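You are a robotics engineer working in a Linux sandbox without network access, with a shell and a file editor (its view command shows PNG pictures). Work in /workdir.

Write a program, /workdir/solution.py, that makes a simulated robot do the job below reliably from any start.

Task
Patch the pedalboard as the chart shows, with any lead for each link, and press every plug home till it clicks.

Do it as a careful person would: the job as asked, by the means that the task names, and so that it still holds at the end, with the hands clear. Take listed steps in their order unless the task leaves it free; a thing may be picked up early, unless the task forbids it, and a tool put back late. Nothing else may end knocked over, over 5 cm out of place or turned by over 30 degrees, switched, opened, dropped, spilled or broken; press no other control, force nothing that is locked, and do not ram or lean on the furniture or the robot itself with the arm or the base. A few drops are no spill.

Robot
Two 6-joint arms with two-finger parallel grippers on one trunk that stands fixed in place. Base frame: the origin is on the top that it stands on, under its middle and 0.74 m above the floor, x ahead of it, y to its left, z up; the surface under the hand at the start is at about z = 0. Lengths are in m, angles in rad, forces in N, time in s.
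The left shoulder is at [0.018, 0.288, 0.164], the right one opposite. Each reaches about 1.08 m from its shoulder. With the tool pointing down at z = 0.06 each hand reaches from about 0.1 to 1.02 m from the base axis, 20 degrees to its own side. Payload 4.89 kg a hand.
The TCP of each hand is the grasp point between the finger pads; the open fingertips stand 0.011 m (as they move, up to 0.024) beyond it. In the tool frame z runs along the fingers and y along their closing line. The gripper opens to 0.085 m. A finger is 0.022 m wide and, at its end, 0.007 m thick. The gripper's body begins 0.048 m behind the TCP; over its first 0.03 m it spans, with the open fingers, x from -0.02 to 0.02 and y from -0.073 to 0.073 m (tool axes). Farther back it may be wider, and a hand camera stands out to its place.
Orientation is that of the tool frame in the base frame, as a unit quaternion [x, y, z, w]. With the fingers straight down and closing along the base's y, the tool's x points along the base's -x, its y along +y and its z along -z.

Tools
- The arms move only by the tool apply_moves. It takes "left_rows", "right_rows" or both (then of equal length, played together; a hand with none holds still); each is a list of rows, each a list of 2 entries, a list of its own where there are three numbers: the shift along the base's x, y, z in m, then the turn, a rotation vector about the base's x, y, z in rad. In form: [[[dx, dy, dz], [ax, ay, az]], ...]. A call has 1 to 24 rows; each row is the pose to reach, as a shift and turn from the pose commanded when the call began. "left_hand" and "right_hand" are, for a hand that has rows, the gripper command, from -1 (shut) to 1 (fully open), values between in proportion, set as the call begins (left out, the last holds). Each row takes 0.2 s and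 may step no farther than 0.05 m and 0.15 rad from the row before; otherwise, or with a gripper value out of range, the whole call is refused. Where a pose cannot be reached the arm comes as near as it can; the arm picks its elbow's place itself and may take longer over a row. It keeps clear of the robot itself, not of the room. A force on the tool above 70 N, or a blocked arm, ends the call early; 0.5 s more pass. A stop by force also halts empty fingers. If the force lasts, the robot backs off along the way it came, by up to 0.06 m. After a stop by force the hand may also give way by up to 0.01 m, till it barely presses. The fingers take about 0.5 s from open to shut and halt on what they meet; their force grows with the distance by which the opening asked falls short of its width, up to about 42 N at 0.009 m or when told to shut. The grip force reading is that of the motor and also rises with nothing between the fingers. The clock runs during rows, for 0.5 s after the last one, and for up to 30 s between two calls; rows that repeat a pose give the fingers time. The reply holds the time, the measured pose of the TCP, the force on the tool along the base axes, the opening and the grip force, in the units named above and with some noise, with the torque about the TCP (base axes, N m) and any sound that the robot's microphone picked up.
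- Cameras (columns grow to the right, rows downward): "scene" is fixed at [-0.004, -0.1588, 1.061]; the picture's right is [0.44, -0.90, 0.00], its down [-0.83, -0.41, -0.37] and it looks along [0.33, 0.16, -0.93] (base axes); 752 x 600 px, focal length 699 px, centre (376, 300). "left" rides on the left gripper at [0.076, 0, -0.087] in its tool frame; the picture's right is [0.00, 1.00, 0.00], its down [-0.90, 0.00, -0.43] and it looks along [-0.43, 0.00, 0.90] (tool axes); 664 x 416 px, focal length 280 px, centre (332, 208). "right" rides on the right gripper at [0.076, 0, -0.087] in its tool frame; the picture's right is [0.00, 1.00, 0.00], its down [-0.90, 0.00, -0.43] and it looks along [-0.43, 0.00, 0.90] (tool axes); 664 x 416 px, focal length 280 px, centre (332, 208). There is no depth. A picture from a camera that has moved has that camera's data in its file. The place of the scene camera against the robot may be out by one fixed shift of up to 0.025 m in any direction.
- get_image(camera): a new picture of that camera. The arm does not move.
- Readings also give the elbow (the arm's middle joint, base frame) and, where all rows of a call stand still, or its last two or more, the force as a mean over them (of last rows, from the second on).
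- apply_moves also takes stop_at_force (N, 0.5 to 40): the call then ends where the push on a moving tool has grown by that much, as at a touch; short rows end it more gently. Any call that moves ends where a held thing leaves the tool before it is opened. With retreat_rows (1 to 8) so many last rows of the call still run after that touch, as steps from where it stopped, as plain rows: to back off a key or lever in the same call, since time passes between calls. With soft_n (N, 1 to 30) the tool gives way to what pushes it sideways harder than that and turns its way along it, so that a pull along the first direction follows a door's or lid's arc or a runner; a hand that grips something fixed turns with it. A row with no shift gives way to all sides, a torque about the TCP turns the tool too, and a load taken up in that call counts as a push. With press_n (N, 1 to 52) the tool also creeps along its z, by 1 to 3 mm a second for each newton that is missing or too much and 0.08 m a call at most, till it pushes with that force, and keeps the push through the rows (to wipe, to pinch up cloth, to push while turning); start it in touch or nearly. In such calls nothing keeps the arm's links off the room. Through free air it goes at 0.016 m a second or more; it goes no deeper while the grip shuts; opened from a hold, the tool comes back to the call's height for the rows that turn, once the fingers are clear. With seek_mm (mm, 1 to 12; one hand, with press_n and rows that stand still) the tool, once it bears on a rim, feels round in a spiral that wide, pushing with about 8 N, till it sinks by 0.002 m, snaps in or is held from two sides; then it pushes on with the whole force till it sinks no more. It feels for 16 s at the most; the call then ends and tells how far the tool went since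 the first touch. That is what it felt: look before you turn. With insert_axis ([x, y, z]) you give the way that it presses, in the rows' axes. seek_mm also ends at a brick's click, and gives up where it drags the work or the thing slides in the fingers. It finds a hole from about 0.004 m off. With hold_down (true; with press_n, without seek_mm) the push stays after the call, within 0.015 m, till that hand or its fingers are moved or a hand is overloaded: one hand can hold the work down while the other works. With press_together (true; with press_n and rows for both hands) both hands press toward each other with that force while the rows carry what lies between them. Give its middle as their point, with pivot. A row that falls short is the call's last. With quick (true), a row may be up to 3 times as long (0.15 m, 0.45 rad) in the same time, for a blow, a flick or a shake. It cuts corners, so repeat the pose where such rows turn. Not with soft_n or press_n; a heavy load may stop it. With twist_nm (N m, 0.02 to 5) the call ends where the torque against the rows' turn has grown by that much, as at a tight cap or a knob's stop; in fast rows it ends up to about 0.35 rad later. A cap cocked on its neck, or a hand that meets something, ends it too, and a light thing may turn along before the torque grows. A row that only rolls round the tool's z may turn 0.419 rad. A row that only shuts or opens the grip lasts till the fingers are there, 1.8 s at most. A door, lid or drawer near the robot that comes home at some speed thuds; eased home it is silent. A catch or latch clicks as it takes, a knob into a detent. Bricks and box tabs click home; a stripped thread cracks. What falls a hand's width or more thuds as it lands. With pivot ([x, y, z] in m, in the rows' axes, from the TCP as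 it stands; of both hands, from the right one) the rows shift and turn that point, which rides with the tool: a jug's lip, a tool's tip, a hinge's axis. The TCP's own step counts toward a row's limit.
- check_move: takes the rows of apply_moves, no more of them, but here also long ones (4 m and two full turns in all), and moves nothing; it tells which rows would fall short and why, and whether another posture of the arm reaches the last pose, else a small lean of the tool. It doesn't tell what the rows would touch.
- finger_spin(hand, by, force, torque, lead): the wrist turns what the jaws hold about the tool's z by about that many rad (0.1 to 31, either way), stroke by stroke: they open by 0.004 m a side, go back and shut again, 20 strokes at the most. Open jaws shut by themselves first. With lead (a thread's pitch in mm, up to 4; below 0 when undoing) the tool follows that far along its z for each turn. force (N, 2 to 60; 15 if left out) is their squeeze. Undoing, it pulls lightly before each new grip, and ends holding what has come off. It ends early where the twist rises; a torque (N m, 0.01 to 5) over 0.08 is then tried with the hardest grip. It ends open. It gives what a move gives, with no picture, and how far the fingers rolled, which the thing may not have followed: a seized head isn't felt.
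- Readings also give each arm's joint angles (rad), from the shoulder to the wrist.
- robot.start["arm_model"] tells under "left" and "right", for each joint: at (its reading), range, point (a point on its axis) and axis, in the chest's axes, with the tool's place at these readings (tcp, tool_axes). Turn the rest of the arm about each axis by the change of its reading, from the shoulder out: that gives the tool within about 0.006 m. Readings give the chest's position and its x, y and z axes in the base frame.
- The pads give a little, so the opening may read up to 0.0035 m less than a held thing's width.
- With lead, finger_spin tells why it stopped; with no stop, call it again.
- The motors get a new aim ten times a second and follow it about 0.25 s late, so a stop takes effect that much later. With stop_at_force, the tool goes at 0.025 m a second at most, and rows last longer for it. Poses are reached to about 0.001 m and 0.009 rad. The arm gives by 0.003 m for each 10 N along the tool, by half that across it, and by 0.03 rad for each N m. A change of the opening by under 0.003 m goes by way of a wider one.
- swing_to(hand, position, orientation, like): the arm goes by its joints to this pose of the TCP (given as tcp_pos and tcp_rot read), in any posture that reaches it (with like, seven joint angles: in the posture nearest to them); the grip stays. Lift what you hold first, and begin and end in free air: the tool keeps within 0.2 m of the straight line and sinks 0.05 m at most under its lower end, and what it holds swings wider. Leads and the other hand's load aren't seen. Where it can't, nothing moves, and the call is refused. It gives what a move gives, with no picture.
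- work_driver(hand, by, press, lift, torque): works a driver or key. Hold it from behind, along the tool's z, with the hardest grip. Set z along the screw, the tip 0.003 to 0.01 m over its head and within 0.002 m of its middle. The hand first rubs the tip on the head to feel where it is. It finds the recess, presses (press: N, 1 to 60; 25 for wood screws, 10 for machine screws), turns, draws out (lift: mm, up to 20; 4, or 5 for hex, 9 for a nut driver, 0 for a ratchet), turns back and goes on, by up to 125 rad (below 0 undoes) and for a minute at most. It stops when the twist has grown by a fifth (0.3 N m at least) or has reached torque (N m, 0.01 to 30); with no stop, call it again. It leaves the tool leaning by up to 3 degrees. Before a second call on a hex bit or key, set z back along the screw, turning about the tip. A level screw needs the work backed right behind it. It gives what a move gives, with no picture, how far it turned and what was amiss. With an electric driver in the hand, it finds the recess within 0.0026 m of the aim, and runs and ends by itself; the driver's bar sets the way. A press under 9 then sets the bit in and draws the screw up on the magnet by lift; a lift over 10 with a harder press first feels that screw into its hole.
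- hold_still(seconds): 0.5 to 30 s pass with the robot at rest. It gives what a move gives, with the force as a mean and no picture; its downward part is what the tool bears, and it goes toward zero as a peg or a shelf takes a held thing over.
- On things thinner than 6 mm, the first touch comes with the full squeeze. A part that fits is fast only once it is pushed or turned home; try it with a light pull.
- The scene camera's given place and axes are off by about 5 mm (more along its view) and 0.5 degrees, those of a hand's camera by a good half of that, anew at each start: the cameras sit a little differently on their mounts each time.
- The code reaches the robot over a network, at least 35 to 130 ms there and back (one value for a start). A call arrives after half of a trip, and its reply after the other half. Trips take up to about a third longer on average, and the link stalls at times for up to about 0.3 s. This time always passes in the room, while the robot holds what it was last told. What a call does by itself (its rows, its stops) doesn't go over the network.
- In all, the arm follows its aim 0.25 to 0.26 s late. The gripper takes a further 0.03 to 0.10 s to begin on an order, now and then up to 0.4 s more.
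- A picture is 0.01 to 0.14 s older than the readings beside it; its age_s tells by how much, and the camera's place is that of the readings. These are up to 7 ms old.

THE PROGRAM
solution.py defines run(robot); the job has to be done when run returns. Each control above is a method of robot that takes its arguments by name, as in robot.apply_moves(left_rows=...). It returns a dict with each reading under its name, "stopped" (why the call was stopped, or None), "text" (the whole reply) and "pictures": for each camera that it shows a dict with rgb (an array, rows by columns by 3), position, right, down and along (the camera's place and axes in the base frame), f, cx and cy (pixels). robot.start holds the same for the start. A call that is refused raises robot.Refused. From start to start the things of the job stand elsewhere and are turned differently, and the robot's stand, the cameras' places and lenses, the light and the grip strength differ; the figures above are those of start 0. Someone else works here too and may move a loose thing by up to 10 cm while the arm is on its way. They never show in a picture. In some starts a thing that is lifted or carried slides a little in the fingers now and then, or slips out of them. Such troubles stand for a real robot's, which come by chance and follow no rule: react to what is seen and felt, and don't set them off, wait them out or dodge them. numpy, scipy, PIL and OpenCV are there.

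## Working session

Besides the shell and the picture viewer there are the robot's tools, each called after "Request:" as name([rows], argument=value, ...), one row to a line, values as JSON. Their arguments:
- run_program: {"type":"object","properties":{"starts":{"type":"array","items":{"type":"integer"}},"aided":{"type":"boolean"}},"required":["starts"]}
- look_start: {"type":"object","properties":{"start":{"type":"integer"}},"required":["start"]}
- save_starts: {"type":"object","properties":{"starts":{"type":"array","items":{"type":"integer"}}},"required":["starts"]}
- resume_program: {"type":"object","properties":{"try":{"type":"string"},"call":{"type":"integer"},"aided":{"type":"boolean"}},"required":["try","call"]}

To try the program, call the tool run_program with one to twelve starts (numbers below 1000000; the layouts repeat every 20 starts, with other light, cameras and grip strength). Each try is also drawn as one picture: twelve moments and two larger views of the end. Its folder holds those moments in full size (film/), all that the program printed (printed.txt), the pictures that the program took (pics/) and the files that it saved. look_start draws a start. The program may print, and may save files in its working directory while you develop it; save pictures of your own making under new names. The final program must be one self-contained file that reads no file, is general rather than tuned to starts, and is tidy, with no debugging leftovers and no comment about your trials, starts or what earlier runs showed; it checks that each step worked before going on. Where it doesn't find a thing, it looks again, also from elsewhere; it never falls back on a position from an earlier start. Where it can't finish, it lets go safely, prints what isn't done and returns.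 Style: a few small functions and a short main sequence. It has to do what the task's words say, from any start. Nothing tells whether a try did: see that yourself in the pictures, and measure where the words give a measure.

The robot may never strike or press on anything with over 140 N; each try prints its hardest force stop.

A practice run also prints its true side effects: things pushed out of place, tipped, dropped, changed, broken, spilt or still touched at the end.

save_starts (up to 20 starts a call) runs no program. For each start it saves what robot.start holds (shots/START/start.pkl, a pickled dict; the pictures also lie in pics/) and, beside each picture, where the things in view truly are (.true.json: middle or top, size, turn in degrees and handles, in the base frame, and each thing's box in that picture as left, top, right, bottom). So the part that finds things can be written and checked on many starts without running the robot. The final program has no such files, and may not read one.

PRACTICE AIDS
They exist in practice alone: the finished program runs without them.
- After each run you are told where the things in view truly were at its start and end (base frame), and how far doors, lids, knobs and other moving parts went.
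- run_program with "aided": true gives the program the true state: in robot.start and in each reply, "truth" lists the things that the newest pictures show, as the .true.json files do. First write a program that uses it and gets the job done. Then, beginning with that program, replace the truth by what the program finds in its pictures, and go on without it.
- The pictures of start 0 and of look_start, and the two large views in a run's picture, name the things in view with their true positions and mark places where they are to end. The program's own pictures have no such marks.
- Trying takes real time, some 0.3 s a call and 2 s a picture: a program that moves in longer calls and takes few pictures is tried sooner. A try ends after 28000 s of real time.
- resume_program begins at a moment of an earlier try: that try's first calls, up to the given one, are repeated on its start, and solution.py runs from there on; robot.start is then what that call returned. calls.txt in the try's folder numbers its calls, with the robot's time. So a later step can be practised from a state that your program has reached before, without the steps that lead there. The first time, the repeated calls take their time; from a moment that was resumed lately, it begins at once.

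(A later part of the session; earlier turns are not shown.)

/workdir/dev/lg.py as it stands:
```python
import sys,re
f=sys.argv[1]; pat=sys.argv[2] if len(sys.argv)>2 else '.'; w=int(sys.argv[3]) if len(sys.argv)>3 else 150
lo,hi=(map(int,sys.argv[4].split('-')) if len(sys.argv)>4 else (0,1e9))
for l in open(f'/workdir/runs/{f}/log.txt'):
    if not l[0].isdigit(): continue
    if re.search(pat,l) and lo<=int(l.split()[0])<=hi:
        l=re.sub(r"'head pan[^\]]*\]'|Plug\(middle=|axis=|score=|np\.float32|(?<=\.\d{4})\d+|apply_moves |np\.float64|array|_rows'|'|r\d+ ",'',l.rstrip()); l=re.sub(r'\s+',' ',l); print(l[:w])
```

```bash
cd /workdir && n=$(grep -m1 'blocked' runs/022_start51/log.txt | cut -d' ' -f1); python dev/lg.py 022_start51 '.' 230 $((n-40))-$((n+4)) | grep -v ' pic \|check_move' | sed 's/F\[[^]]*\]//g' | cut -c1-220; python dev/lg.py 022_start49 '70 N|force on the tool (was|rose|passed|above)|not where' 250
```

```text
396 t472.2 approach {left: 12} | l [0.5213 0.6697 0.379 ]  g0.0347
397 t474.7 approach {left: 6} | l [0.522 0.6702 0.1475]  g0.0347
398 t474.7 hover ([0.5244, 0.6754, 0.007 ]), ([-0.4187, -0.9081, 0. ]), (0.4833)) []
398 t474.7 TROUBLE the plug is not where it was seen, or not in reach
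399 t476.8 recover hold_still {seconds: 1.0}
400 t478.5 rise {left: 5} | l [0.5224 0.6697 0.3531]  g0.0347
401 t479.3 recover {right: 1} | r [ 0.3607 -0.3007 0.45 ]  g0.0351
402 t482.3 recover {left: 12} | l [0.36 0.3017 0.4483]  g0.0347
403 t483.9 survey {left: 5, right: 5, left_hand: 1.0, right_hand: 1.0} | l [0.4198 0.382 0.3782]  g0.0854 | r [ 0.4199 -0.3813 0.3793]  g0.0848
406 t485.9 survey {left: 6, right: 6, left_hand: 1.0, right_hand: 1.0} | l [0.3293 0.1617 0.3991]  g0.0854 | r [ 0.331 -0.1612 0.4013]  g0.0848
409 t487.6 survey {left: 5, right: 5, left_hand: 1.0, right_hand: 1.0} | l [0.2175 0.1612 0.3586]  g0.0854 | r [ 0.2212 -0.1607 0.3598]  g0.0848
411 t487.6 loose [ 0.128 -0.268] -14 0.61 [ 0.117 -0.311] -15 0.59 [0.506 0.675] -110 0.40 [0.525 0.675] -114 0.49
412 t494.6 choose_plug {left: 5, right: 5, left_hand: -0.1764, right_hand: -0.1764} | l [0.363 0.3008 0.4489]  g0.0351 | r [ 0.362 -0.3032 0.4502]  g0.0353
422 t498.3 approach {left: 11} | l [0.5026 0.67 0.3807]  g0.0351
423 t500.1 approach {left: 6} | l [0.5017 0.6689 0.1467]  g0.0351
424 t500.1 hover ([0.5058, 0.6755, 0.007 ]), ([-0.3461, -0.9382, 0. ]), (0.4017)) [([0.6149, 0.7119, 0.007 ]), ([ 0.8457, -0.5336, 0. ]), (0.4201))]
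428 t503.6 approach {left: 11} | l [0.546 0.5783 0.3799]  g0.0351
429 t505.7 approach {left: 7} stopped in row 7 (left hand): the arm was blocked (hand on something outside); the commanded pose is now the measured one [the left wrist leant on something, up to 51 N, hardest press of bas
429 t505.7 TROUBLE a move was stopped: stopped in row 7 (left hand): the arm was blocked (hand on something outside); the commanded pose is now the measured one
430 t507.3 recover hold_still {seconds: 1.0} [the left wrist leant on something, up to 54 N, hardest press of base, trunk or arm so far: 52 N, stops so far: 1]
431 t508.1 rise {left: 4} stopped in row 2 (left hand): the arm was blocked (hand on something outside); the commanded pose is now the measured one [the left wrist leant on something, up to 59 N, hardest press of base, t
431 t508.1 TROUBLE a move was stopped: stopped in row 2 (left hand): the arm was blocked (hand on something outside); the commanded pose is now the measured one
432 t509.7 recover hold_still {seconds: 1.0} [the left wrist leant on something, up to 9 N, hardest press of base, trunk or arm so far: 52 N, stops so far: 2]
433 t510.6 rise {left: 4} stopped in row 2 (left hand): the arm was blocked (hand on something outside); the commanded pose is now the measured one [the left wrist leant on something, up to 44 N, hardest press of base, t
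433 t510.6 TROUBLE a move was stopped: stopped in row 2 (left hand): the arm was blocked (hand on something outside); the commanded pose is now the measured one
133 t145.6 back_off {left_hand: -0.4117, right_hand: -0.4117, left: 3, right: 3} stopped in row 1 (left hand): the force on the tool passed its limit at 70 N (the readings are from after the stop); the commanded pose is now the measured one [stops so
134 t147.2 back_off {left: 5, right: 5} [stops so far: 1, the hardest at 70 N] | l [0.2334 0.1619 0.1415] F[0.1, -0.6, 0.2] g0.0278 | r [ 0.2268 -0.0388 0.1441] F[-0.7, -0.2, 0.4] g0.0254
135 t148.9 make_link {left: 5, right: 5} [stops so far: 1, the hardest at 70 N] | l [0.2154 0.1626 0.362 ] F[0.1, 1.1, 0.8] g0.0278 | r [ 0.2041 -0.0405 0.3668] F[-0.6, -0.1, 0.0] g0.0254
136 t151.3 survey {left: 9, right: 9, left_hand: 1.0, right_hand: 1.0} [stops so far: 1, the hardest at 70 N] | l [0.4226 0.3801 0.3787] F[-1.1, 0.1, -1.2] g0.0852 | r [ 0.4209 -0.3779 0.3785] F[0.9, -0.4, 0.1] g0.0854
139 t153.6 survey {left: 6, right: 6, left_hand: 1.0, right_hand: 1.0} [stops so far: 1, the hardest at 70 N] | l [0.3326 0.1612 0.4 ] F[-0.7, -0.4, 0.3] g0.0852 | r [ 0.3327 -0.1591 0.3972] F[0.4, -0.1, -0.2] g0.0854
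142 t155.6 survey {left: 5, right: 5, left_hand: 1.0, right_hand: 1.0} [stops so far: 1, the hardest at 70 N] | l [0.2217 0.1605 0.3595] F[-0.9, -0.3, 0.0] g0.0852 | r [ 0.2194 -0.1577 0.3601] F[-0.4, 0.4, -0.1] g0.0854
145 t163.2 choose_plug {left: 5, right: 5, left_hand: -0.1764, right_hand: -0.1764} [stops so far: 1, the hardest at 70 N] | l [0.363 0.3006 0.4509] F[0.2, 0.3, 0.3] g0.0354 | r [ 0.3583 -0.2987 0.45 ] F[1.3, -0.8, -0.8] g0.0352
149 t165.9 approach {right: 8} [stops so far: 1, the hardest at 70 N] | r [ 0.2763 -0.3323 0.3796] F[-0.1, 0.3, 0.7] g0.0352
150 t167.7 approach {right: 6} [stops so far: 1, the hardest at 70 N] | r [ 0.2757 -0.3339 0.1471] F[0.8, 0.0, 0.3] g0.0352
157 t169.9 take_plug {right: 2} [stops so far: 1, the hardest at 70 N] | r [ 0.2783 -0.3402 0.0722] F[0.4, 0.2, -0.5] g0.0352
158 t171.0 take_plug {right: 2} [stops so far: 1, the hardest at 70 N] | r [ 0.2223 -0.3181 0.0503] F[0.2, 0.0, -0.3] g0.0352
159 t172.8 take_plug {right: 6, stop_at_force: 10} [stops so far: 1, the hardest at 70 N] | r [ 0.2233 -0.3183 0.028 ] F[0.0, 0.2, 4.3] g0.0358
160 t174.6 take_plug {right_hand: -1.0, right: 4} [stops so far: 1, the hardest at 70 N] | r [ 0.2242 -0.3177 0.0287] F[0.2, 3.7, 7.0] g0.0145
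161 t175.5 take_plug {right: 1} [stops so far: 1, the hardest at 70 N] | r [ 0.223 -0.3176 0.0512] F[0.9, 1.0, 0.6] g0.0145
162 t176.5 take_plug {right: 2} [stops so far: 1, the hardest at 70 N] | r [ 0.2808 -0.3388 0.0715] F[-0.3, 0.7, -0.7] g0.0145
163 t177.6 take_plug {right: 2} [stops so far: 1, the hardest at 70 N] | r [ 0.2789 -0.3394 0.1459] F[-0.6, 0.5, -0.5] g0.0145
164 t182.2 take_plug {right: 20} [stops so far: 1, the hardest at 70 N] | r [ 0.2789 -0.3398 0.5786] F[0.0, -0.6, 0.1] g0.0145
165 t187.4 catch {right: 23} [stops so far: 1, the hardest at 70 N] | r [ 0.2515 -0.0645 0.6145] F[0.1, -0.4, -0.5] g0.0143
166 t189.6 find_hanging {left: 7, left_hand: 1.0} [stops so far: 1, the hardest at 70 N] | l [0.2474 0.0778 0.3163] F[0.2, -0.2, 0.2] g0.0852
169 t192.9 catch {left: 1} [stops so far: 1, the hardest at 70 N] | l [0.2594 0.0424 0.2976] F[0.0, 0.7, 0.5] g0.0852
170 t194.9 catch {left: 7} [stops so far: 1, the hardest at 70 N] | l [ 0.2782 -0.0036 0.2977] F[0.0, -0.6, 0.5] g0.0852
171 t196.5 catch hold_still {seconds: 1.0} [stops so far: 1, the hardest at 70 N]
173 t198.6 close_in {left: 3} [stops so far: 1, the hardest at 70 N] | l [ 0.2796 -0.0084 0.2963] F[-0.2, -0.4, 0.1] g0.0852
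174 t199.8 close_in hold_still {seconds: 0.6} [stops so far: 1, the hardest at 70 N]
176 t202.6 catch {left_hand: -1.0, left: 4} [stops so far: 1, the hardest at 70 N] | l [ 0.2799 -0.0085 0.2966] F[-0.6, -0.5, -0.4] g0.0136
177 t204.3 hold_level {right: 5, left: 5} [stops so far: 1, the hardest at 70 N] | l [0.2393 0.0935 0.4549] F[-0.2, -0.2, -0.5] g0.0136 | r [ 0.2365 -0.1032 0.4649] F[0.0, -0.3, -0.2] g0.0143
178 t205.9 let_hang {right: 5, left: 5} [stops so far: 1, the hardest at 70 N] | l [0.2534 0.0579 0.5977] F[0.0, -0.2, -1.6] g0.0136 | r [ 0.2724 -0.0166 0.3116] F[-0.2, 0.6, -0.2] g0.0143
179 t207.6 let_hang {right_hand: 1.0, right: 3} [stops so far: 1, the hardest at 70 N] | r [ 0.2724 -0.0163 0.3106] F[-0.3, 0.4, -0.1] g0.0847
180 t208.6 find_hanging {right: 2, right_hand: 1.0} [stops so far: 1, the hardest at 70 N] | r [ 0.2481 -0.079 0.3178] F[-0.7, -0.3, -0.6] g0.0847
183 t211.7 catch {right: 1} [stops so far: 1, the hardest at 70 N] | r [ 0.2538 -0.0393 0.3122] F[0.4, -0.5, 0.3] g0.0847
184 t213.8 catch {right: 7} [stops so far: 1, the hardest at 70 N] | r [0.2727 0.0068 0.3107] F[0.0, 0.8, -0.9] g0.0847
185 t215.4 catch hold_still {seconds: 1.0} [stops so far: 1, the hardest at 70 N]
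187 t217.7 close_in {right: 4} [stops so far: 1, the hardest at 70 N] | r [0.2753 0.0151 0.3099] F[0.0, 0.1, -0.1] g0.0847
188 t218.9 close_in hold_still {seconds: 0.6} [stops so far: 1, the hardest at 70 N]
190 t221.9 catch {right_hand: -1.0, right: 4} [stops so far: 1, the hardest at 70 N] | r [0.2753 0.015 0.3098] F[0.0, 0.6, 0.0] g0.0141
191 t223.6 hold_level {left: 5, right: 5} [stops so far: 1, the hardest at 70 N] | l [0.2401 0.095 0.4622] F[-0.4, 0.8, -0.3] g0.0136 | r [ 0.2358 -0.0919 0.458 ] F[0.5, -0.4, 0.2] g0.0141
192 t225.8 measure_grips {left: 8, right: 8} [stops so far: 1, the hardest at 70 N] | l [0.3781 0.0238 0.4966] F[-0.5, 1.0, -0.4] g0.0136 | r [ 0.3577 -0.0827 0.4789] F[-0.5, -0.3, 0.2] g0.0141
194 t227.6 measure_grips {right: 5, left: 5} [stops so far: 1, the hardest at 70 N] | l [0.3557 0.0809 0.4773] F[0.0, 0.7, 0.4] g0.0136 | r [ 0.3775 -0.0235 0.497 ] F[0.6, -0.2, -1.1] g0.0141
197 t230.6 plug_in {left: 9, right: 9} [stops so far: 1, the hardest at 70 N] | l [0.269 0.1222 0.297 ] F[0.8, -0.6, 0.4] g0.0136 | r [ 0.2484 -0.0781 0.2977] F[0.0, -0.2, -0.1] g0.0141
198 t232.3 plug_in {left: 5, right: 5} [stops so far: 1, the hardest at 70 N] | l [0.2705 0.124 0.1569] F[-0.2, -0.1, -0.6] g0.0136 | r [ 0.2473 -0.0778 0.1589] F[-0.8, -0.1, -0.3] g0.0141
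200 t233.7 press_home {left: 3} [stops so far: 1, the hardest at 70 N] | l [0.2708 0.1236 0.1307] F[-1.1, -0.7, 0.5] g0.0136
201 t234.6 press_home {left: 1} [stops so far: 1, the hardest at 70 N] | l [0.2702 0.1236 0.1308] F[-0.2, -1.0, 0.1] g0.0136
202 t236.4 press_home {left: 6, stop_at_force: 8} [stops so far: 1, the hardest at 70 N] | l [0.2695 0.1235 0.1176] F[1.2, -1.3, 1.9] g0.0136
203 t238.4 press_home {left: 7, stop_at_force: 28} [heard: snap, stops so far: 1, the hardest at 70 N] | l [0.269 0.1235 0.0979] F[-6.0, -0.6, 24.3] g0.0136
205 t239.9 press_home {right: 3} [stops so far: 1, the hardest at 70 N] | r [ 0.2468 -0.0776 0.1314] F[-0.5, -0.3, -0.5] g0.0141
206 t240.7 press_home {right: 1} [stops so far: 1, the hardest at 70 N] | r [ 0.2477 -0.0775 0.1328] F[0.7, 0.3, 0.4] g0.0141
207 t242.6 press_home {right: 6, stop_at_force: 8} [stops so far: 1, the hardest at 70 N] | r [ 0.2468 -0.0772 0.1182] F[-1.2, -1.4, 0.3] g0.0141
208 t244.6 press_home {right: 7, stop_at_force: 28} [heard: snap, stops so far: 1, the hardest at 70 N] | r [ 0.2465 -0.0776 0.0983] F[-4.0, -7.5, 22.5] g0.0141
209 t247.3 back_off {left_hand: -0.4117, right_hand: -0.4117, left: 3, right: 3} [stops so far: 1, the hardest at 70 N] | l [0.2682 0.1234 0.0985] F[-2.8, -0.7, 2.1] g0.0244 | r [ 0.2465 -0.0777 0.0983] F[-0.6, 0.0, 0.2] g0.0245
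210 t249.0 back_off {left: 5, right: 5} [stops so far: 1, the hardest at 70 N] | l [0.2378 0.1363 0.1387] F[0.1, 0.9, 0.8] g0.0246 | r [ 0.2116 -0.0836 0.1384] F[0.0, 0.2, 0.1] g0.0245
211 t250.8 make_link {left: 5, right: 5} [stops so far: 1, the hardest at 70 N] | l [0.2181 0.1353 0.3614] F[0.4, 0.1, 0.3] g0.0246 | r [ 0.191 -0.0835 0.359 ] F[0.0, 0.6, 0.5] g0.0245
212 t251.6 rise {left: 1, right: 1} [stops so far: 1, the hardest at 70 N] | l [0.218 0.1352 0.3822] F[-0.4, 0.9, 0.4] g0.0246 | r [ 0.1918 -0.0843 0.3808] F[0.7, -0.5, 1.1] g0.0245
213 t254.8 survey {left: 9, right: 9, left_hand: 1.0, right_hand: 1.0} [stops so far: 1, the hardest at 70 N] | l [0.4224 0.3801 0.3787] F[-0.3, -1.2, -0.2] g0.0852 | r [ 0.4216 -0.3796 0.382 ] F[-0.8, 0.2, -0.1] g0.0851
216 t257.7 survey {left: 6, right: 6, left_hand: 1.0, right_hand: 1.0} [stops so far: 1, the hardest at 70 N] | l [0.3321 0.1606 0.3997] F[0.9, 0.5, -0.1] g0.0852 | r [ 0.3299 -0.1578 0.4003] F[0.3, 1.0, 0.1] g0.0851
219 t259.7 survey {left: 5, right: 5, left_hand: 1.0, right_hand: 1.0} [stops so far: 1, the hardest at 70 N] | l [0.2212 0.1611 0.3591] F[-0.7, -0.4, 0.3] g0.0852 | r [ 0.2205 -0.1593 0.3593] F[-0.6, 0.0, 0.5] g0.0851
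222 t266.9 choose_plug {left: 5, right: 5, left_hand: -0.1764, right_hand: -0.1764} [stops so far: 1, the hardest at 70 N] | l [0.3611 0.3003 0.4509] F[0.4, -0.4, 0.3] g0.0357 | r [ 0.3617 -0.3006 0.4526] F[0.0, 0.0, -0.6] g0.0354
232 t269.9 approach {right: 5} [stops so far: 1, the hardest at 70 N] | r [ 0.3111 -0.4585 0.3773] F[0.4, 0.1, -0.2] g0.0354
233 t271.8 approach {right: 6} [stops so far: 1, the hardest at 70 N] | r [ 0.3156 -0.4569 0.1482] F[0.5, 0.0, -0.2] g0.0354
237 t273.4 take_plug {right: 2} [stops so far: 1, the hardest at 70 N] | r [ 0.3155 -0.462 0.0725] F[-0.1, -0.1, 0.0] g0.0354
238 t274.3 take_plug {right: 1} [stops so far: 1, the hardest at 70 N] | r [ 0.3157 -0.4625 0.0531] F[0.3, -0.4, 0.8] g0.0354
239 t275.9 take_plug {right: 5, stop_at_force: 10} [stops so far: 1, the hardest at 70 N] | r [ 0.3153 -0.4638 0.0278] F[-0.5, -0.5, 0.0] g0.0354
240 t277.8 take_plug {right_hand: -1.0, right: 4} [stops so far: 1, the hardest at 70 N] | r [ 0.3154 -0.4638 0.028 ] F[0.0, 0.4, 0.9] g0.0139
241 t278.6 take_plug {right: 1} [stops so far: 1, the hardest at 70 N] | r [ 0.315 -0.4628 0.0529] F[-0.4, 0.4, -0.5] g0.0139
242 t279.4 take_plug {right: 1} [stops so far: 1, the hardest at 70 N] | r [ 0.3135 -0.463 0.073 ] F[-0.6, -0.8, -0.5] g0.0139
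243 t280.5 take_plug {right: 2} [stops so far: 1, the hardest at 70 N] | r [ 0.3191 -0.4605 0.1475] F[0.8, 0.3, -0.5] g0.0139
244 t285.2 take_plug {right: 20} [stops so far: 1, the hardest at 70 N] | r [ 0.3176 -0.4609 0.579 ] F[-0.3, 0.3, -0.2] g0.0139
245 t289.6 catch {right: 19} [stops so far: 1, the hardest at 70 N] | r [ 0.255 -0.0648 0.6302] F[0.4, -0.1, -0.4] g0.0139
246 t291.7 find_hanging {left: 7, left_hand: 1.0} [stops so far: 1, the hardest at 70 N] | l [0.2486 0.0802 0.3199] F[-0.6, -0.3, 0.2] g0.0854
249 t294.8 catch {left: 2} [stops so far: 1, the hardest at 70 N] | l [0.2762 0.0483 0.2994] F[-0.5, 0.5, 1.1] g0.0854
250 t296.9 catch {left: 7} [stops so far: 1, the hardest at 70 N] | l [0.2956 0.0011 0.2978] F[0.2, 0.4, -0.3] g0.0854
251 t298.5 catch hold_still {seconds: 1.0} [stops so far: 1, the hardest at 70 N]
253 t300.4 close_in {left: 3} [stops so far: 1, the hardest at 70 N] | l [ 0.2988 -0.0066 0.2962] F[-1.2, 0.2, 0.1] g0.0854
254 t301.7 close_in hold_still {seconds: 0.6} [stops so far: 1, the hardest at 70 N]
256 t304.4 catch {left_hand: -1.0, left: 4} [stops so far: 1, the hardest at 70 N] | l [ 0.2986 -0.0066 0.2963] F[0.8, -0.2, 0.5] g0.0135
257 t306.1 hold_level {right: 5, left: 5} [stops so far: 1, the hardest at 70 N] | l [0.24 0.0938 0.4561] F[-0.2, 0.2, -0.3] g0.0135 | r [ 0.2388 -0.1007 0.4579] F[-0.7, -0.4, 0.1] g0.0139
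258 t307.8 let_hang {right: 5, left: 5} [stops so far: 1, the hardest at 70 N] | l [0.2577 0.0597 0.5945] F[0.1, -0.4, -0.4] g0.0135 | r [ 0.2762 -0.0169 0.3006] F[0.2, 0.0, 0.5] g0.0139
259 t309.5 let_hang {right_hand: 1.0, right: 3} [stops so far: 1, the hardest at 70 N] | r [ 0.2759 -0.0167 0.3005] F[-0.1, 0.0, 0.4] g0.0848
260 t310.9 find_hanging {right: 4, right_hand: 1.0} [stops so far: 1, the hardest at 70 N] | r [ 0.2472 -0.0777 0.3186] F[-0.4, 0.4, 0.5] g0.0848
263 t314.0 catch {right: 1} [stops so far: 1, the hardest at 70 N] | r [ 0.2572 -0.0361 0.3078] F[-0.3, 0.9, -0.4] g0.0848
264 t316.0 catch {right: 7} [stops so far: 1, the hardest at 70 N] | r [0.2764 0.0099 0.3078] F[-0.1, -0.3, 0.5] g0.0848
265 t317.6 catch hold_still {seconds: 1.0} [stops so far: 1, the hardest at 70 N]
< truncated lines 107-268 >
... the hardest at 70 N] | l [0.2389 0.0948 0.4544] F[0.7, 0.4, -0.5] g0.0138 | r [ 0.2427 -0.0934 0.4581] F[0.2, -0.2, 0.6] g0.0134
613 t684.0 measure_grips {left: 8, right: 8} [stops so far: 1, the hardest at 70 N] | l [0.378 0.0234 0.4998] F[0.1, 0.9, 0.7] g0.0138 | r [ 0.3543 -0.0817 0.4799] F[-0.4, -0.2, 0.2] g0.0134
615 t685.7 measure_grips {right: 5, left: 5} [stops so far: 1, the hardest at 70 N] | l [0.3556 0.0812 0.4805] F[-0.9, 0.2, -0.8] g0.0138 | r [ 0.3788 -0.0225 0.4984] F[0.2, -0.1, 0.1] g0.0134
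633 t690.0 recover hold_still {seconds: 1.0} [stops so far: 1, the hardest at 70 N]
634 t692.2 hold_level {right: 8, left: 8} [stops so far: 1, the hardest at 70 N] | l [0.2399 0.0959 0.458 ] F[-0.2, -0.4, -0.6] g0.0135 | r [ 0.2413 -0.0937 0.46 ] F[0.2, -1.3, -0.7] g0.0134
635 t694.8 let_hang {right: 6, left: 6} [stops so far: 1, the hardest at 70 N] | l [0.2539 0.0589 0.5959] F[-0.1, -0.1, 0.2] g0.0135 | r [ 0.2778 -0.005 0.3075] F[0.5, -1.2, 0.8] g0.0134
636 t696.6 let_hang {right_hand: 1.0, right: 3} [stops so far: 1, the hardest at 70 N] | r [ 0.2778 -0.005 0.3075] F[-0.1, -0.4, 1.0] g0.0848
637 t697.7 find_hanging {right: 2, right_hand: 1.0} [stops so far: 1, the hardest at 70 N] | r [ 0.2454 -0.0765 0.3174] F[0.1, -0.1, -0.1] g0.0848
640 t702.1 catch {right: 2} [stops so far: 1, the hardest at 70 N] | r [ 0.2331 -0.0287 0.3023] F[0.0, 0.1, -0.1] g0.0848
641 t704.1 catch {right: 7} [stops so far: 1, the hardest at 70 N] | r [0.2521 0.019 0.302 ] F[0.1, -0.6, -1.2] g0.0848
642 t705.8 catch hold_still {seconds: 1.0} [stops so far: 1, the hardest at 70 N]
644 t708.5 close_in {right: 6} [stops so far: 1, the hardest at 70 N] | r [0.2592 0.0339 0.3034] F[-0.4, -0.3, 0.8] g0.0848
645 t709.8 close_in hold_still {seconds: 0.6} [stops so far: 1, the hardest at 70 N]
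647 t712.8 catch {right_hand: -1.0, right: 4} [stops so far: 1, the hardest at 70 N] | r [0.2592 0.0337 0.3034] F[0.7, -0.8, -0.5] g0.0137
648 t714.8 hold_level {left: 6, right: 6} [stops so far: 1, the hardest at 70 N] | l [0.2395 0.0979 0.4561] F[-0.2, -0.4, 0.8] g0.0135 | r [ 0.2407 -0.0917 0.4595] F[-0.2, 0.0, -0.3] g0.0137
649 t717.0 measure_grips {left: 8, right: 8} [stops so far: 1, the hardest at 70 N] | l [0.3779 0.0191 0.4995] F[-0.2, -0.7, 0.1] g0.0135 | r [ 0.3538 -0.0798 0.4787] F[-0.8, 0.3, -0.4] g0.0137
651 t719.1 measure_grips {right: 6, left: 6} [stops so far: 1, the hardest at 70 N] | l [0.3542 0.0817 0.4777] F[-0.5, -0.3, -0.1] g0.0135 | r [ 0.3768 -0.0215 0.4984] F[0.2, 0.0, -0.5] g0.0137
653 t721.1 recover hold_still {seconds: 1.0} [stops so far: 1, the hardest at 70 N]
654 t723.4 hold_level {left: 8, right: 8} [stops so far: 1, the hardest at 70 N] | l [0.2397 0.0967 0.4616] F[0.7, 0.5, 0.1] g0.0135 | r [ 0.2398 -0.0922 0.4607] F[-0.3, 0.0, 0.6] g0.0137
655 t725.2 let_hang {left: 6, right: 6} [stops so far: 1, the hardest at 70 N] | l [0.2766 0.0062 0.3081] F[0.8, 0.7, 0.3] g0.0135 | r [ 0.2574 -0.0526 0.5818] F[0.0, -0.1, -1.3] g0.0137
656 t726.9 let_hang {left_hand: 1.0, left: 3} [stops so far: 1, the hardest at 70 N] | l [0.2761 0.0064 0.3081] F[-0.1, 0.5, 0.3] g0.0850
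657 t728.1 put_down {left: 3} [stops so far: 1, the hardest at 70 N] | l [0.2374 0.1008 0.3101] F[-0.4, 0.3, -0.5] g0.0850
658 t730.4 put_down {left: 8} [stops so far: 1, the hardest at 70 N] | l [0.3582 0.2994 0.4505] F[-0.1, 0.0, -0.6] g0.0850
659 t735.0 put_down {right: 20} [stops so far: 1, the hardest at 70 N] | r [ 0.2384 -0.326 0.5496] F[-0.3, -0.8, 0.0] g0.0137
660 t738.7 put_down {right: 15} [stops so far: 1, the hardest at 70 N] | r [ 0.2391 -0.3252 0.3593] F[-0.1, -0.1, -0.5] g0.0137
661 t742.7 put_down {right: 17} [stops so far: 1, the hardest at 70 N] | r [ 0.33 -0.3262 0.1 ] F[0.6, -0.7, 0.2] g0.0137
662 t745.2 put_down {right: 15, stop_at_force: 3} stopped in row 9 (right hand): the force on the tool changed by as much as was asked; the commanded pose now lies on the rows line, as far along as the tool got [stops so far: 1, the hardest at 70 N, 
663 t746.7 put_down {right_hand: -0.1764, right: 3} [stops so far: 1, the hardest at 70 N] | r [ 0.3292 -0.3255 0.0644] F[-0.6, 0.4, -0.1] g0.0345
664 t748.9 rise {right: 8} [stops so far: 1, the hardest at 70 N] | r [ 0.3283 -0.3256 0.3792] F[-1.1, -0.6, 0.0] g0.0345
665 t750.5 survey {left: 5, right: 5, left_hand: 1.0, right_hand: 1.0} [stops so far: 1, the hardest at 70 N] | l [0.4173 0.3807 0.3808] F[-0.4, 0.2, 0.9] g0.0850 | r [ 0.4197 -0.3817 0.3817] F[0.1, -0.1, -0.3] g0.0850
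668 t752.7 survey {left: 6, right: 6, left_hand: 1.0, right_hand: 1.0} [stops so far: 1, the hardest at 70 N] | l [0.3286 0.1585 0.4 ] F[-0.4, 0.1, -0.3] g0.0850 | r [ 0.3299 -0.1602 0.4018] F[-0.1, 0.3, -1.5] g0.0850
671 t754.7 survey {left: 5, right: 5, left_hand: 1.0, right_hand: 1.0} [stops so far: 1, the hardest at 70 N] | l [0.2171 0.1586 0.3623] F[0.4, 0.4, 0.1] g0.0850 | r [ 0.2206 -0.1608 0.3619] F[0.8, -0.2, -0.7] g0.0850
674 t762.4 choose_plug {left: 5, right: 5, left_hand: -0.1764, right_hand: -0.1764} [stops so far: 1, the hardest at 70 N] | l [0.3607 0.3008 0.4487] F[0.1, 0.0, 0.0] g0.0357 | r [ 0.3631 -0.3011 0.4529] F[-0.6, 0.1, 0.7] g0.0348
677 t766.3 approach {right: 15} [stops so far: 1, the hardest at 70 N] | r [ 0.3129 -0.3557 0.3787] F[-0.2, 0.1, -0.2] g0.0348
678 t768.1 approach {right: 6} [stops so far: 1, the hardest at 70 N] | r [ 0.317 -0.3576 0.1457] F[0.1, -0.2, -0.4] g0.0348
682 t769.8 take_plug {right: 2} [stops so far: 1, the hardest at 70 N] | r [ 0.3178 -0.3606 0.0721] F[0.3, 0.4, -0.5] g0.0348
683 t770.6 take_plug {right: 1} [stops so far: 1, the hardest at 70 N] | r [ 0.3175 -0.3608 0.052 ] F[1.0, -0.1, 0.6] g0.0348
684 t772.5 take_plug {right: 6, stop_at_force: 10} [stops so far: 1, the hardest at 70 N] | r [ 0.3178 -0.36 0.0286] F[0.0, 0.6, -0.6] g0.0348
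685 t774.1 take_plug {right_hand: -1.0, right: 4} [stops so far: 1, the hardest at 70 N] | r [ 0.3172 -0.3603 0.0285] F[-0.7, -0.6, 0.4] g0.0142
686 t774.9 take_plug {right: 1} [stops so far: 1, the hardest at 70 N] | r [ 0.3156 -0.3585 0.054 ] F[0.5, -0.9, -0.3] g0.0142
687 t775.8 take_plug {right: 1} [stops so far: 1, the hardest at 70 N] | r [ 0.3152 -0.3599 0.0733] F[0.2, 0.3, 0.3] g0.0142
688 t776.8 take_plug {right: 2} [stops so far: 1, the hardest at 70 N] | r [ 0.3161 -0.3596 0.1474] F[-0.7, -0.2, -0.1] g0.0142
689 t781.5 take_plug {right: 20} [stops so far: 1, the hardest at 70 N] | r [ 0.3171 -0.3596 0.5793] F[0.0, 0.3, -0.8] g0.0138
690 t786.1 catch {right: 20} [stops so far: 1, the hardest at 70 N] | r [ 0.2847 -0.2136 0.605 ] F[0.0, 0.1, 1.0] g0.0138
691 t790.8 catch {right: 20} [stops so far: 1, the hardest at 70 N] | r [ 0.2529 -0.0666 0.6306] F[0.2, 0.7, -0.3] g0.0138
692 t792.9 find_hanging {left: 7, left_hand: 1.0} [stops so far: 1, the hardest at 70 N] | l [0.249 0.0802 0.3172] F[-0.1, -0.6, -0.3] g0.0853
695 t796.3 catch {left: 2} [stops so far: 1, the hardest at 70 N] | l [0.2198 0.0109 0.3187] F[0.4, 0.1, -0.6] g0.0853
696 t798.4 catch {left: 7} [stops so far: 1, the hardest at 70 N] | l [ 0.2386 -0.0335 0.3204] F[-0.4, 0.2, 0.2] g0.0853
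697 t800.0 catch hold_still {seconds: 1.0} [stops so far: 1, the hardest at 70 N]
699 t802.9 close_in {left: 6} [stops so far: 1, the hardest at 70 N] | l [ 0.2454 -0.0485 0.3223] F[0.3, 0.7, -1.0] g0.0853
700 t804.1 close_in hold_still {seconds: 0.6} [stops so far: 1, the hardest at 70 N]
702 t807.0 catch {left_hand: -1.0, left: 4} [stops so far: 1, the hardest at 70 N] | l [ 0.2456 -0.0484 0.3221] F[0.4, 0.4, 0.0] g0.0141
703 t808.7 hold_level {right: 5, left: 5} [stops so far: 1, the hardest at 70 N] | l [0.2416 0.0939 0.4561] F[-1.0, -0.5, -0.7] g0.0141 | r [ 0.2369 -0.1018 0.4589] F[-0.3, 0.9, -0.4] g0.0138
704 t810.6 let_hang {right: 5, left: 5} [stops so far: 1, the hardest at 70 N] | l [0.2569 0.0595 0.5961] F[-0.1, 0.9, -0.8] g0.0141 | r [ 0.2725 -0.0183 0.3011] F[-0.8, -0.1, 0.2] g0.0138
705 t812.3 let_hang {right_hand: 1.0, right: 3} [stops so far: 1, the hardest at 70 N] | r [ 0.2725 -0.0183 0.3 ] F[0.1, 0.6, 0.0] g0.0850
706 t813.8 find_hanging {right: 4, right_hand: 1.0} [stops so far: 1, the hardest at 70 N] | r [ 0.2479 -0.079 0.3177] F[0.3, 0.5, -0.7] g0.0850
709 t817.9 catch {right: 2} [stops so far: 1, the hardest at 70 N] | r [ 0.2497 -0.0178 0.3151] F[0.7, 0.4, 0.7] g0.0850
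710 t819.9 catch {right: 7} [stops so far: 1, the hardest at 70 N] | r [0.2698 0.0278 0.3159] F[-0.3, 0.3, -0.5] g0.0850
711 t821.5 catch hold_still {seconds: 1.0} [stops so far: 1, the hardest at 70 N]
713 t824.8 close_in {right: 7} [stops so far: 1, the hardest at 70 N] | r [0.2762 0.045 0.3147] F[0.1, -0.6, 1.1] g0.0850
714 t826.0 close_in hold_still {seconds: 0.6} [stops so far: 1, the hardest at 70 N]
716 t829.1 catch {right_hand: -1.0, right: 4} [stops so far: 1, the hardest at 70 N] | r [0.2762 0.045 0.3146] F[-0.2, 0.5, 0.5] g0.0135
717 t830.9 hold_level {left: 5, right: 5} [stops so far: 1, the hardest at 70 N] | l [0.2435 0.0916 0.4572] F[-0.2, 0.8, 0.2] g0.0141 | r [ 0.2409 -0.0926 0.4579] F[0.7, 0.4, -0.5] g0.0135
718 t833.2 measure_grips {left: 8, right: 8} [stops so far: 1, the hardest at 70 N] | l [0.3774 0.0244 0.4956] F[-0.6, 0.6, 0.6] g0.0141 | r [ 0.3541 -0.0819 0.478 ] F[-0.1, -0.8, 0.3] g0.0129
720 t835.8 measure_grips {right: 5, left: 5} [stops so far: 1, the hardest at 70 N] | l [0.3563 0.0817 0.4756] F[-0.8, -0.4, 0.2] g0.0141 | r [ 0.3764 -0.0238 0.4976] F[0.6, 0.7, -0.1] g0.0129
722 t838.0 recover hold_still {seconds: 1.0} [stops so far: 1, the hardest at 70 N]
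723 t840.2 hold_level {left: 8, right: 8} [stops so far: 1, the hardest at 70 N] | l [0.2406 0.0938 0.4597] F[0.0, 0.4, -1.5] g0.0134 | r [ 0.2444 -0.0883 0.4606] F[-0.8, -0.1, -0.1] g0.0137
724 t842.2 let_hang {left: 6, right: 6} [stops so far: 1, the hardest at 70 N] | l [0.2774 0.006 0.3089] F[-0.1, -0.5, 0.8] g0.0134 | r [ 0.2598 -0.0516 0.5812] F[0.3, 0.9, -0.7] g0.0134
725 t843.9 let_hang {left_hand: 1.0, left: 3} [stops so far: 1, the hardest at 70 N] | l [0.2777 0.006 0.3088] F[0.1, 0.0, -0.2] g0.0854
726 t844.9 find_hanging {left: 2, left_hand: 1.0} [stops so far: 1, the hardest at 70 N] | l [0.2485 0.0794 0.3184] F[0.5, 0.2, -0.3] g0.0854
729 t848.3 find_hanging {left: 1, left_hand: 1.0} [stops so far: 1, the hardest at 70 N] | l [0.2397 0.0975 0.348 ] F[0.6, -0.7, -0.5] g0.0854
732 t852.3 find_hanging {left: 2, left_hand: 1.0} [stops so far: 1, the hardest at 70 N] | l [0.2514 0.0699 0.299 ] F[0.4, 0.6, -0.4] g0.0854
735 t856.5 catch {left: 2} [stops so far: 1, the hardest at 70 N] | l [0.2549 0.0249 0.3088] F[0.2, -0.3, -0.3] g0.0854
736 t858.5 catch {left: 7} [stops so far: 1, the hardest at 70 N] | l [ 0.2736 -0.0218 0.3096] F[-0.5, -0.1, 0.0] g0.0854
737 t860.1 catch hold_still {seconds: 1.0} [stops so far: 1, the hardest at 70 N]
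739 t862.6 recover hold_still {seconds: 1.0} [stops so far: 1, the hardest at 70 N]
740 t864.4 recover {left: 6} [stops so far: 1, the hardest at 70 N] | l [0.234 0.0709 0.3098] F[0.6, -0.4, 0.1] g0.0854
741 t865.4 rise {left: 1} [stops so far: 1, the hardest at 70 N] | l [0.2344 0.0713 0.3497] F[0.7, -0.1, -0.6] g0.0854
742 t867.4 recover {left: 7} [stops so far: 1, the hardest at 70 N] | l [0.3602 0.2988 0.4499] F[0.5, 0.2, 0.9] g0.0854
743 t870.2 find_hanging {left: 7, left_hand: 1.0} [stops so far: 1, the hardest at 70 N] | l [0.249 0.0786 0.3164] F[-0.1, 0.0, 0.0] g0.0854
746 t873.5 find_hanging {left: 1, left_hand: 1.0} [stops so far: 1, the hardest at 70 N] | l [0.2422 0.0971 0.3461] F[0.2, 0.4, -0.2] g0.0854
749 t877.5 find_hanging {left: 2, left_hand: 1.0} [stops so far: 1, the hardest at 70 N] | l [0.2499 0.0684 0.2993] F[0.5, 0.1, 0.2] g0.0854
752 t880.5 catch {left: 1} [stops so far: 1, the hardest at 70 N] | l [0.2514 0.0257 0.3092] F[-0.9, -0.3, 0.1] g0.0854
753 t882.5 catch {left: 7} [stops so far: 1, the hardest at 70 N] | l [ 0.2696 -0.0212 0.3099] F[0.5, -0.5, -0.9] g0.0854
754 t884.2 catch hold_still {seconds: 1.0} [stops so far: 1, the hardest at 70 N]
756 t888.8 close_in {left: 15} [stops so far: 1, the hardest at 70 N] | l [0.2847 0.0116 0.3309] F[0.3, 0.1, 0.4] g0.0854
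757 t890.2 close_in hold_still {seconds: 0.6} [stops so far: 1, the hardest at 70 N]
759 t895.2 close_in {left: 16} [stops so far: 1, the hardest at 70 N] | l [ 0.2582 -0.0153 0.3049] F[0.1, -0.6, -0.5] g0.0854
760 t896.5 close_in hold_still {seconds: 0.6} [stops so far: 1, the hardest at 70 N]
762 t899.0 recover hold_still {seconds: 1.0} [stops so far: 1, the hardest at 70 N]
763 t900.9 recover {left: 6} [stops so far: 1, the hardest at 70 N] | l [0.2191 0.0765 0.3045] F[-0.3, 0.6, -0.4] g0.0854
764 t901.8 rise {left: 1} [stops so far: 1, the hardest at 70 N] | l [0.219 0.0766 0.3495] F[0.0, -1.4, 0.4] g0.0854
765 t904.0 recover {left: 8} [stops so far: 1, the hardest at 70 N] | l [0.3608 0.3 0.4499] F[0.1, -0.4, -0.3] g0.0854
766 t906.0 find_hanging {left: 7, left_hand: 1.0} [stops so far: 1, the hardest at 70 N] | l [0.2467 0.079 0.3168] F[-0.3, 1.3, -0.1] g0.0854
769 t909.5 find_hanging {left: 1, left_hand: 1.0} [stops so far: 1, the hardest at 70 N] | l [0.2402 0.0974 0.3489] F[-0.3, -0.3, 0.6] g0.0854
772 t913.7 catch {left: 3} [stops so far: 1, the hardest at 70 N] | l [0.252 0.0176 0.3052] F[0.3, 0.2, 0.7] g0.0854
773 t915.7 catch {left: 7} [stops so far: 1, the hardest at 70 N] | l [ 0.2708 -0.0274 0.3039] F[-0.1, -0.5, 0.1] g0.0854
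774 t917.4 catch hold_still {seconds: 1.0} [stops so far: 1, the hardest at 70 N]
776 t919.9 recover hold_still {seconds: 1.0} [stops so far: 1, the hardest at 70 N]
777 t921.7 recover {left: 6} [stops so far: 1, the hardest at 70 N] | l [0.2332 0.0641 0.3055] F[-0.1, 0.4, 0.6] g0.0854
778 t922.8 rise {left: 2} [stops so far: 1, the hardest at 70 N] | l [0.2321 0.0641 0.3517] F[-1.1, -0.3, 0.1] g0.0854
779 t924.8 recover {left: 7} [stops so far: 1, the hardest at 70 N] | l [0.3596 0.3002 0.4511] F[0.1, 0.7, 0.3] g0.0854
780 t929.5 put_down {right: 20} [stops so far: 1, the hardest at 70 N] | r [ 0.24 -0.3252 0.5511] F[-0.5, 0.8, -0.3] g0.0138
781 t933.1 put_down {right: 15} [stops so far: 1, the hardest at 70 N] | r [ 0.2396 -0.3256 0.3616] F[-0.7, -0.1, 0.1] g0.0138
782 t937.2 put_down {right: 17} [stops so far: 1, the hardest at 70 N] | r [ 0.3304 -0.3255 0.1002] F[0.5, 0.0, -0.9] g0.0138
783 t940.0 put_down {right: 15, stop_at_force: 3} stopped in row 11 (right hand): the force on the tool changed by as much as was asked; the commanded pose now lies on the rows line, as far along as the tool got [stops so far: 1, the hardest at 70 N,
784 t941.4 put_down {right_hand: -0.1764, right: 3} [stops so far: 1, the hardest at 70 N] | r [ 0.3308 -0.3253 0.06 ] F[-0.4, 0.5, 0.2] g0.0350
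785 t943.7 rise {right: 8} [stops so far: 1, the hardest at 70 N] | r [ 0.3286 -0.3249 0.3775] F[0.9, 0.6, 0.3] g0.0350
786 t945.3 job {left: 5, right: 5} [stops so far: 1, the hardest at 70 N] | l [0.36 0.3001 0.4508] F[-0.3, 0.3, -0.3] g0.0854 | r [ 0.3613 -0.3005 0.45 ] F[0.4, 0.7, 0.9] g0.0350
```

```bash
cd /workdir && ls && ls src dev && wc -l src/*.py && cat src/a_head.py src/f_rig.py
```

```text
__pycache__
dev
pics
runs
shots
solution.py
src
start0
dev:
a.png
aid.py
b.png
cands.pkl
e1.py
e2.py
e3.py
e4.py
e5.py
e6.py
e7.py
e8.py
env.py
feats.pkl
geo.py
hook.py
layouts.py
lg.py
lib0.py
main.py
mk.sh
plugs.pkl
sheet.py
sheet0.png
sheet1.png
sheet2.png
sheet3.png
sheet4.png
t1.py
t10.py
t11.py
t12.py
t13.py
t14.py
t15.py
t16.py
t2.py
t3.py
t4.py
t5.py
t6.py
t7.py
t8.py
t9.py

src:
a_head.py
a_zdebug.py
b_view.py
c_board.py
d_plug.py
f_rig.py
g_survey.py
h_skills.py
i_pick.py
j_hang.py
k_plug.py
m_job.py
   73 src/a_head.py
    1 src/a_zdebug.py
   83 src/b_view.py
  145 src/c_board.py
  173 src/d_plug.py
  126 src/f_rig.py
   81 src/g_survey.py
   61 src/h_skills.py
  142 src/i_pick.py
  110 src/j_hang.py
   63 src/k_plug.py
   84 src/m_job.py
 1142 total
"""Patch the pedalboard as its chart shows.

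For each link, one hand lifts a lead by a plug, and the hands take the two
plugs in turn as they hang tip down. Each hand's camera then measures how the
other hand holds its plug, and both plugs are pressed home till they click.
"""
import itertools
import time
from dataclasses import dataclass, field, replace

import cv2
import numpy as np
from scipy.optimize import least_squares
from scipy.spatial.transform import Rotation

HANDS = ("left", "right")
SIDE = {"left": 1, "right": -1}
OTHER = {"left": "right", "right": "left"}
UP = np.array([0.0, 0.0, 1.0])
DOWN = Rotation.from_quat([0, 1, 0, 0])

# The board: five pedals in a row, each with OUT on its left and IN on its right.
PEDALS = 5
SOCKET_Z = 0.0635
SOCKET_ROW = np.array([0.078 * (2 - i) + 0.017 * s for i in range(PEDALS) for s in (1, -1)])


class Trouble(Exception):
    """A step did not work."""


def unit(v):
    return v / np.linalg.norm(v, axis=-1, keepdims=True)


def heading(yaw):
    """The level unit vector at this angle (degrees) from the base's x."""
    a = np.radians(yaw)
    return np.stack([np.cos(a), np.sin(a), np.zeros_like(a)], -1)


def bearing(v):
    return np.degrees(np.arctan2(v[1], v[0]))


def wrap(angle):
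    return (angle + 180) % 360 - 180


def grid(*ranges):
    """All combinations of the values, one to a row."""
    return np.stack(np.meshgrid(*ranges, indexing="ij"), -1).reshape(-1, len(ranges))


def span(half, step):
    return np.arange(-round(half / step), round(half / step) + 1) * step


OPEN = 0.085
AJAR = 0.035
SHOULDER = 0.135
SWAY_FILTER = np.convolve(np.ones(6), np.ones(6))  # a hanging lead sways to and fro in six rows


BASE = np.array([0.06, 0.42, 0.0])  # of the left arm
HANG_AT = np.array([0.28, 0.0, 0.28])
INWARD = 67.5
CAMERA_AT = np.array([0.076, 0.0, -0.087])
CATCH_LEAN = 33
TIP = 0.046  # from the middle of a plug's barrel to its tip
SHAFT = 0.030


# ---------------------------------------------------------------- the robot

STILL = [[0, 0, 0], [0, 0, 0]]


@dataclass
class Pose:
    """A place of the TCP; the tool points down, leaning by `lean` toward the heading `yaw` (degrees)."""
    place: np.ndarray
    yaw: float = 0.0
    lean: float = 0.0

    @property
    def turn(self):
        return Rotation.from_euler("yz", [-self.lean, self.yaw], degrees=True) * DOWN

    def moved(self, shift):
        return Pose(self.place + shift, self.yaw, self.lean)


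def blend(a, b, share):
    return Pose(a.place + (b.place - a.place) * share, a.yaw + (b.yaw - a.yaw) * share, a.lean + (b.lean - a.lean) * share)


def sided(hand, x, y, z, yaw=0.0, lean=0.0):
    """A pose of the left hand, mirrored for the right one."""
    return Pose(np.array([x, SIDE[hand] * y, z]), SIDE[hand] * yaw, lean)


def openings(hands, gap):
    return {hand + "_hand": gap / OPEN * 2 - 1 for hand in hands}


class Rig:
    """The robot's calls, with the poses last commanded and the cameras' mounts."""

    def __init__(self, robot):
        self.robot = robot
        self.reading = robot.start
        self.mounts = {hand: np.zeros(6) for hand in HANDS}
        self.pose, self.turn, self.grips = {}, {}, {}
        self.clicks = 0
        for hand in HANDS:
            self.resync(hand)

    def apply(self, **orders):
        self.reading = self.robot.apply_moves(**orders)
        self.clicks += "snap" in self.reading["text"]

    def measured(self, hand):
        return np.array(self.reading[hand + "_tcp_pos"]), Rotation.from_quat(self.reading[hand + "_tcp_rot"])

    def gap(self, hand):
        return self.reading[hand + "_finger_gap"]

    def holds(self, hand):
        """Whether the shut fingers are kept apart by a barrel."""
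        return 0.009 < self.gap(hand) < 0.019

    def resync(self, hand):
        place, self.turn[hand] = self.measured(hand)
        _, across, along = self.turn[hand].as_matrix().T
        last = self.pose[hand].yaw if hand in self.pose else 0.0
        yaw = last + wrap(bearing(across) - 90 - last)
        self.pose[hand] = Pose(place, yaw, np.degrees(np.arctan2(along @ heading(yaw), -along[2])))

    def look(self, hand):
        return View(hand, self.robot.get_image(camera=hand)["pictures"][hand], self.mounts[hand])

    def rows(self, hand, poses):
        place, back = self.pose[hand].place, self.turn[hand].inv()
        return [[(pose.place - place).tolist(), (pose.turn * back).as_rotvec().tolist()] for pose in poses]

    def reaches(self, ways):
        """Whether the hands named can go through their lists of poses."""
        reply = self.robot.check_move(**{hand + "_rows": self.rows(hand, poses) for hand, poses in ways.items()})
        return not any("fall short" in key for key in reply)

    def steps(self, hand, goal, pace):
        start = self.pose[hand]
        turn = np.hypot(goal.yaw - start.yaw, goal.lean - start.lean)
        return int(max(unlike(goal.place, start.place) / pace, turn / 7.5)) + 1

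    def move(self, goals, pace=0.045, calm=False, **options):
        """Move hands straight to their goals, `pace` a row at most. A calm move leaves a hanging lead at rest.

        Tells whether the move ran to its end without a stop.
        """
        count = max(self.steps(hand, goal, pace) for hand, goal in goals.items())
        speeds = np.convolve(np.ones(count), SWAY_FILTER if calm else [1.0])
        if len(speeds) > 24 or count > 20:
            half = {hand: blend(self.pose[hand], goal, 0.5) for hand, goal in goals.items()}
            return self.move(half, pace, calm, **options) and self.move(goals, pace, calm, **options)
        shares = np.cumsum(speeds) / speeds.sum()
        rows = {hand + "_rows": self.rows(hand, [blend(self.pose[hand], goal, s) for s in shares])
                for hand, goal in goals.items()}
        self.apply(**rows, **options)
        stopped = bool(self.reading["stopped"])
        for hand, goal in goals.items():
            place, turn = self.measured(hand)
            self.pose[hand], self.turn[hand] = goal, goal.turn
            if stopped or unlike(place, goal.place) > 0.003 or (turn * goal.turn.inv()).magnitude() > 0.03:
                self.resync(hand)
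        return not stopped

    def go(self, goals, pace=0.045, calm=False, gap=None):
        """A move through free air, which has to arrive; the hands may open to `gap` on the way."""
        if not self.move(goals, pace, calm, **({} if gap is None else openings(goals, gap))):
            raise Trouble("a move was stopped: %s" % self.reading["stopped"])
        for hand, goal in goals.items():
            now = self.pose[hand]
            if unlike(now.place, goal.place) > 0.012 or abs(now.yaw - goal.yaw) + abs(now.lean - goal.lean) > 6:
                raise Trouble("the %s hand fell short of its goal" % hand)

    def grip(self, hands, gap, rows=3):
        """Set the opening of these hands; 0 is the hardest grip."""
        self.apply(**openings(hands, gap), **{hand + "_rows": [STILL] * rows for hand in hands})

    def wait(self, seconds):
        self.reading = self.robot.hold_still(seconds=seconds)


def both(*where):
    return {hand: sided(hand, *where) for hand in HANDS}
```

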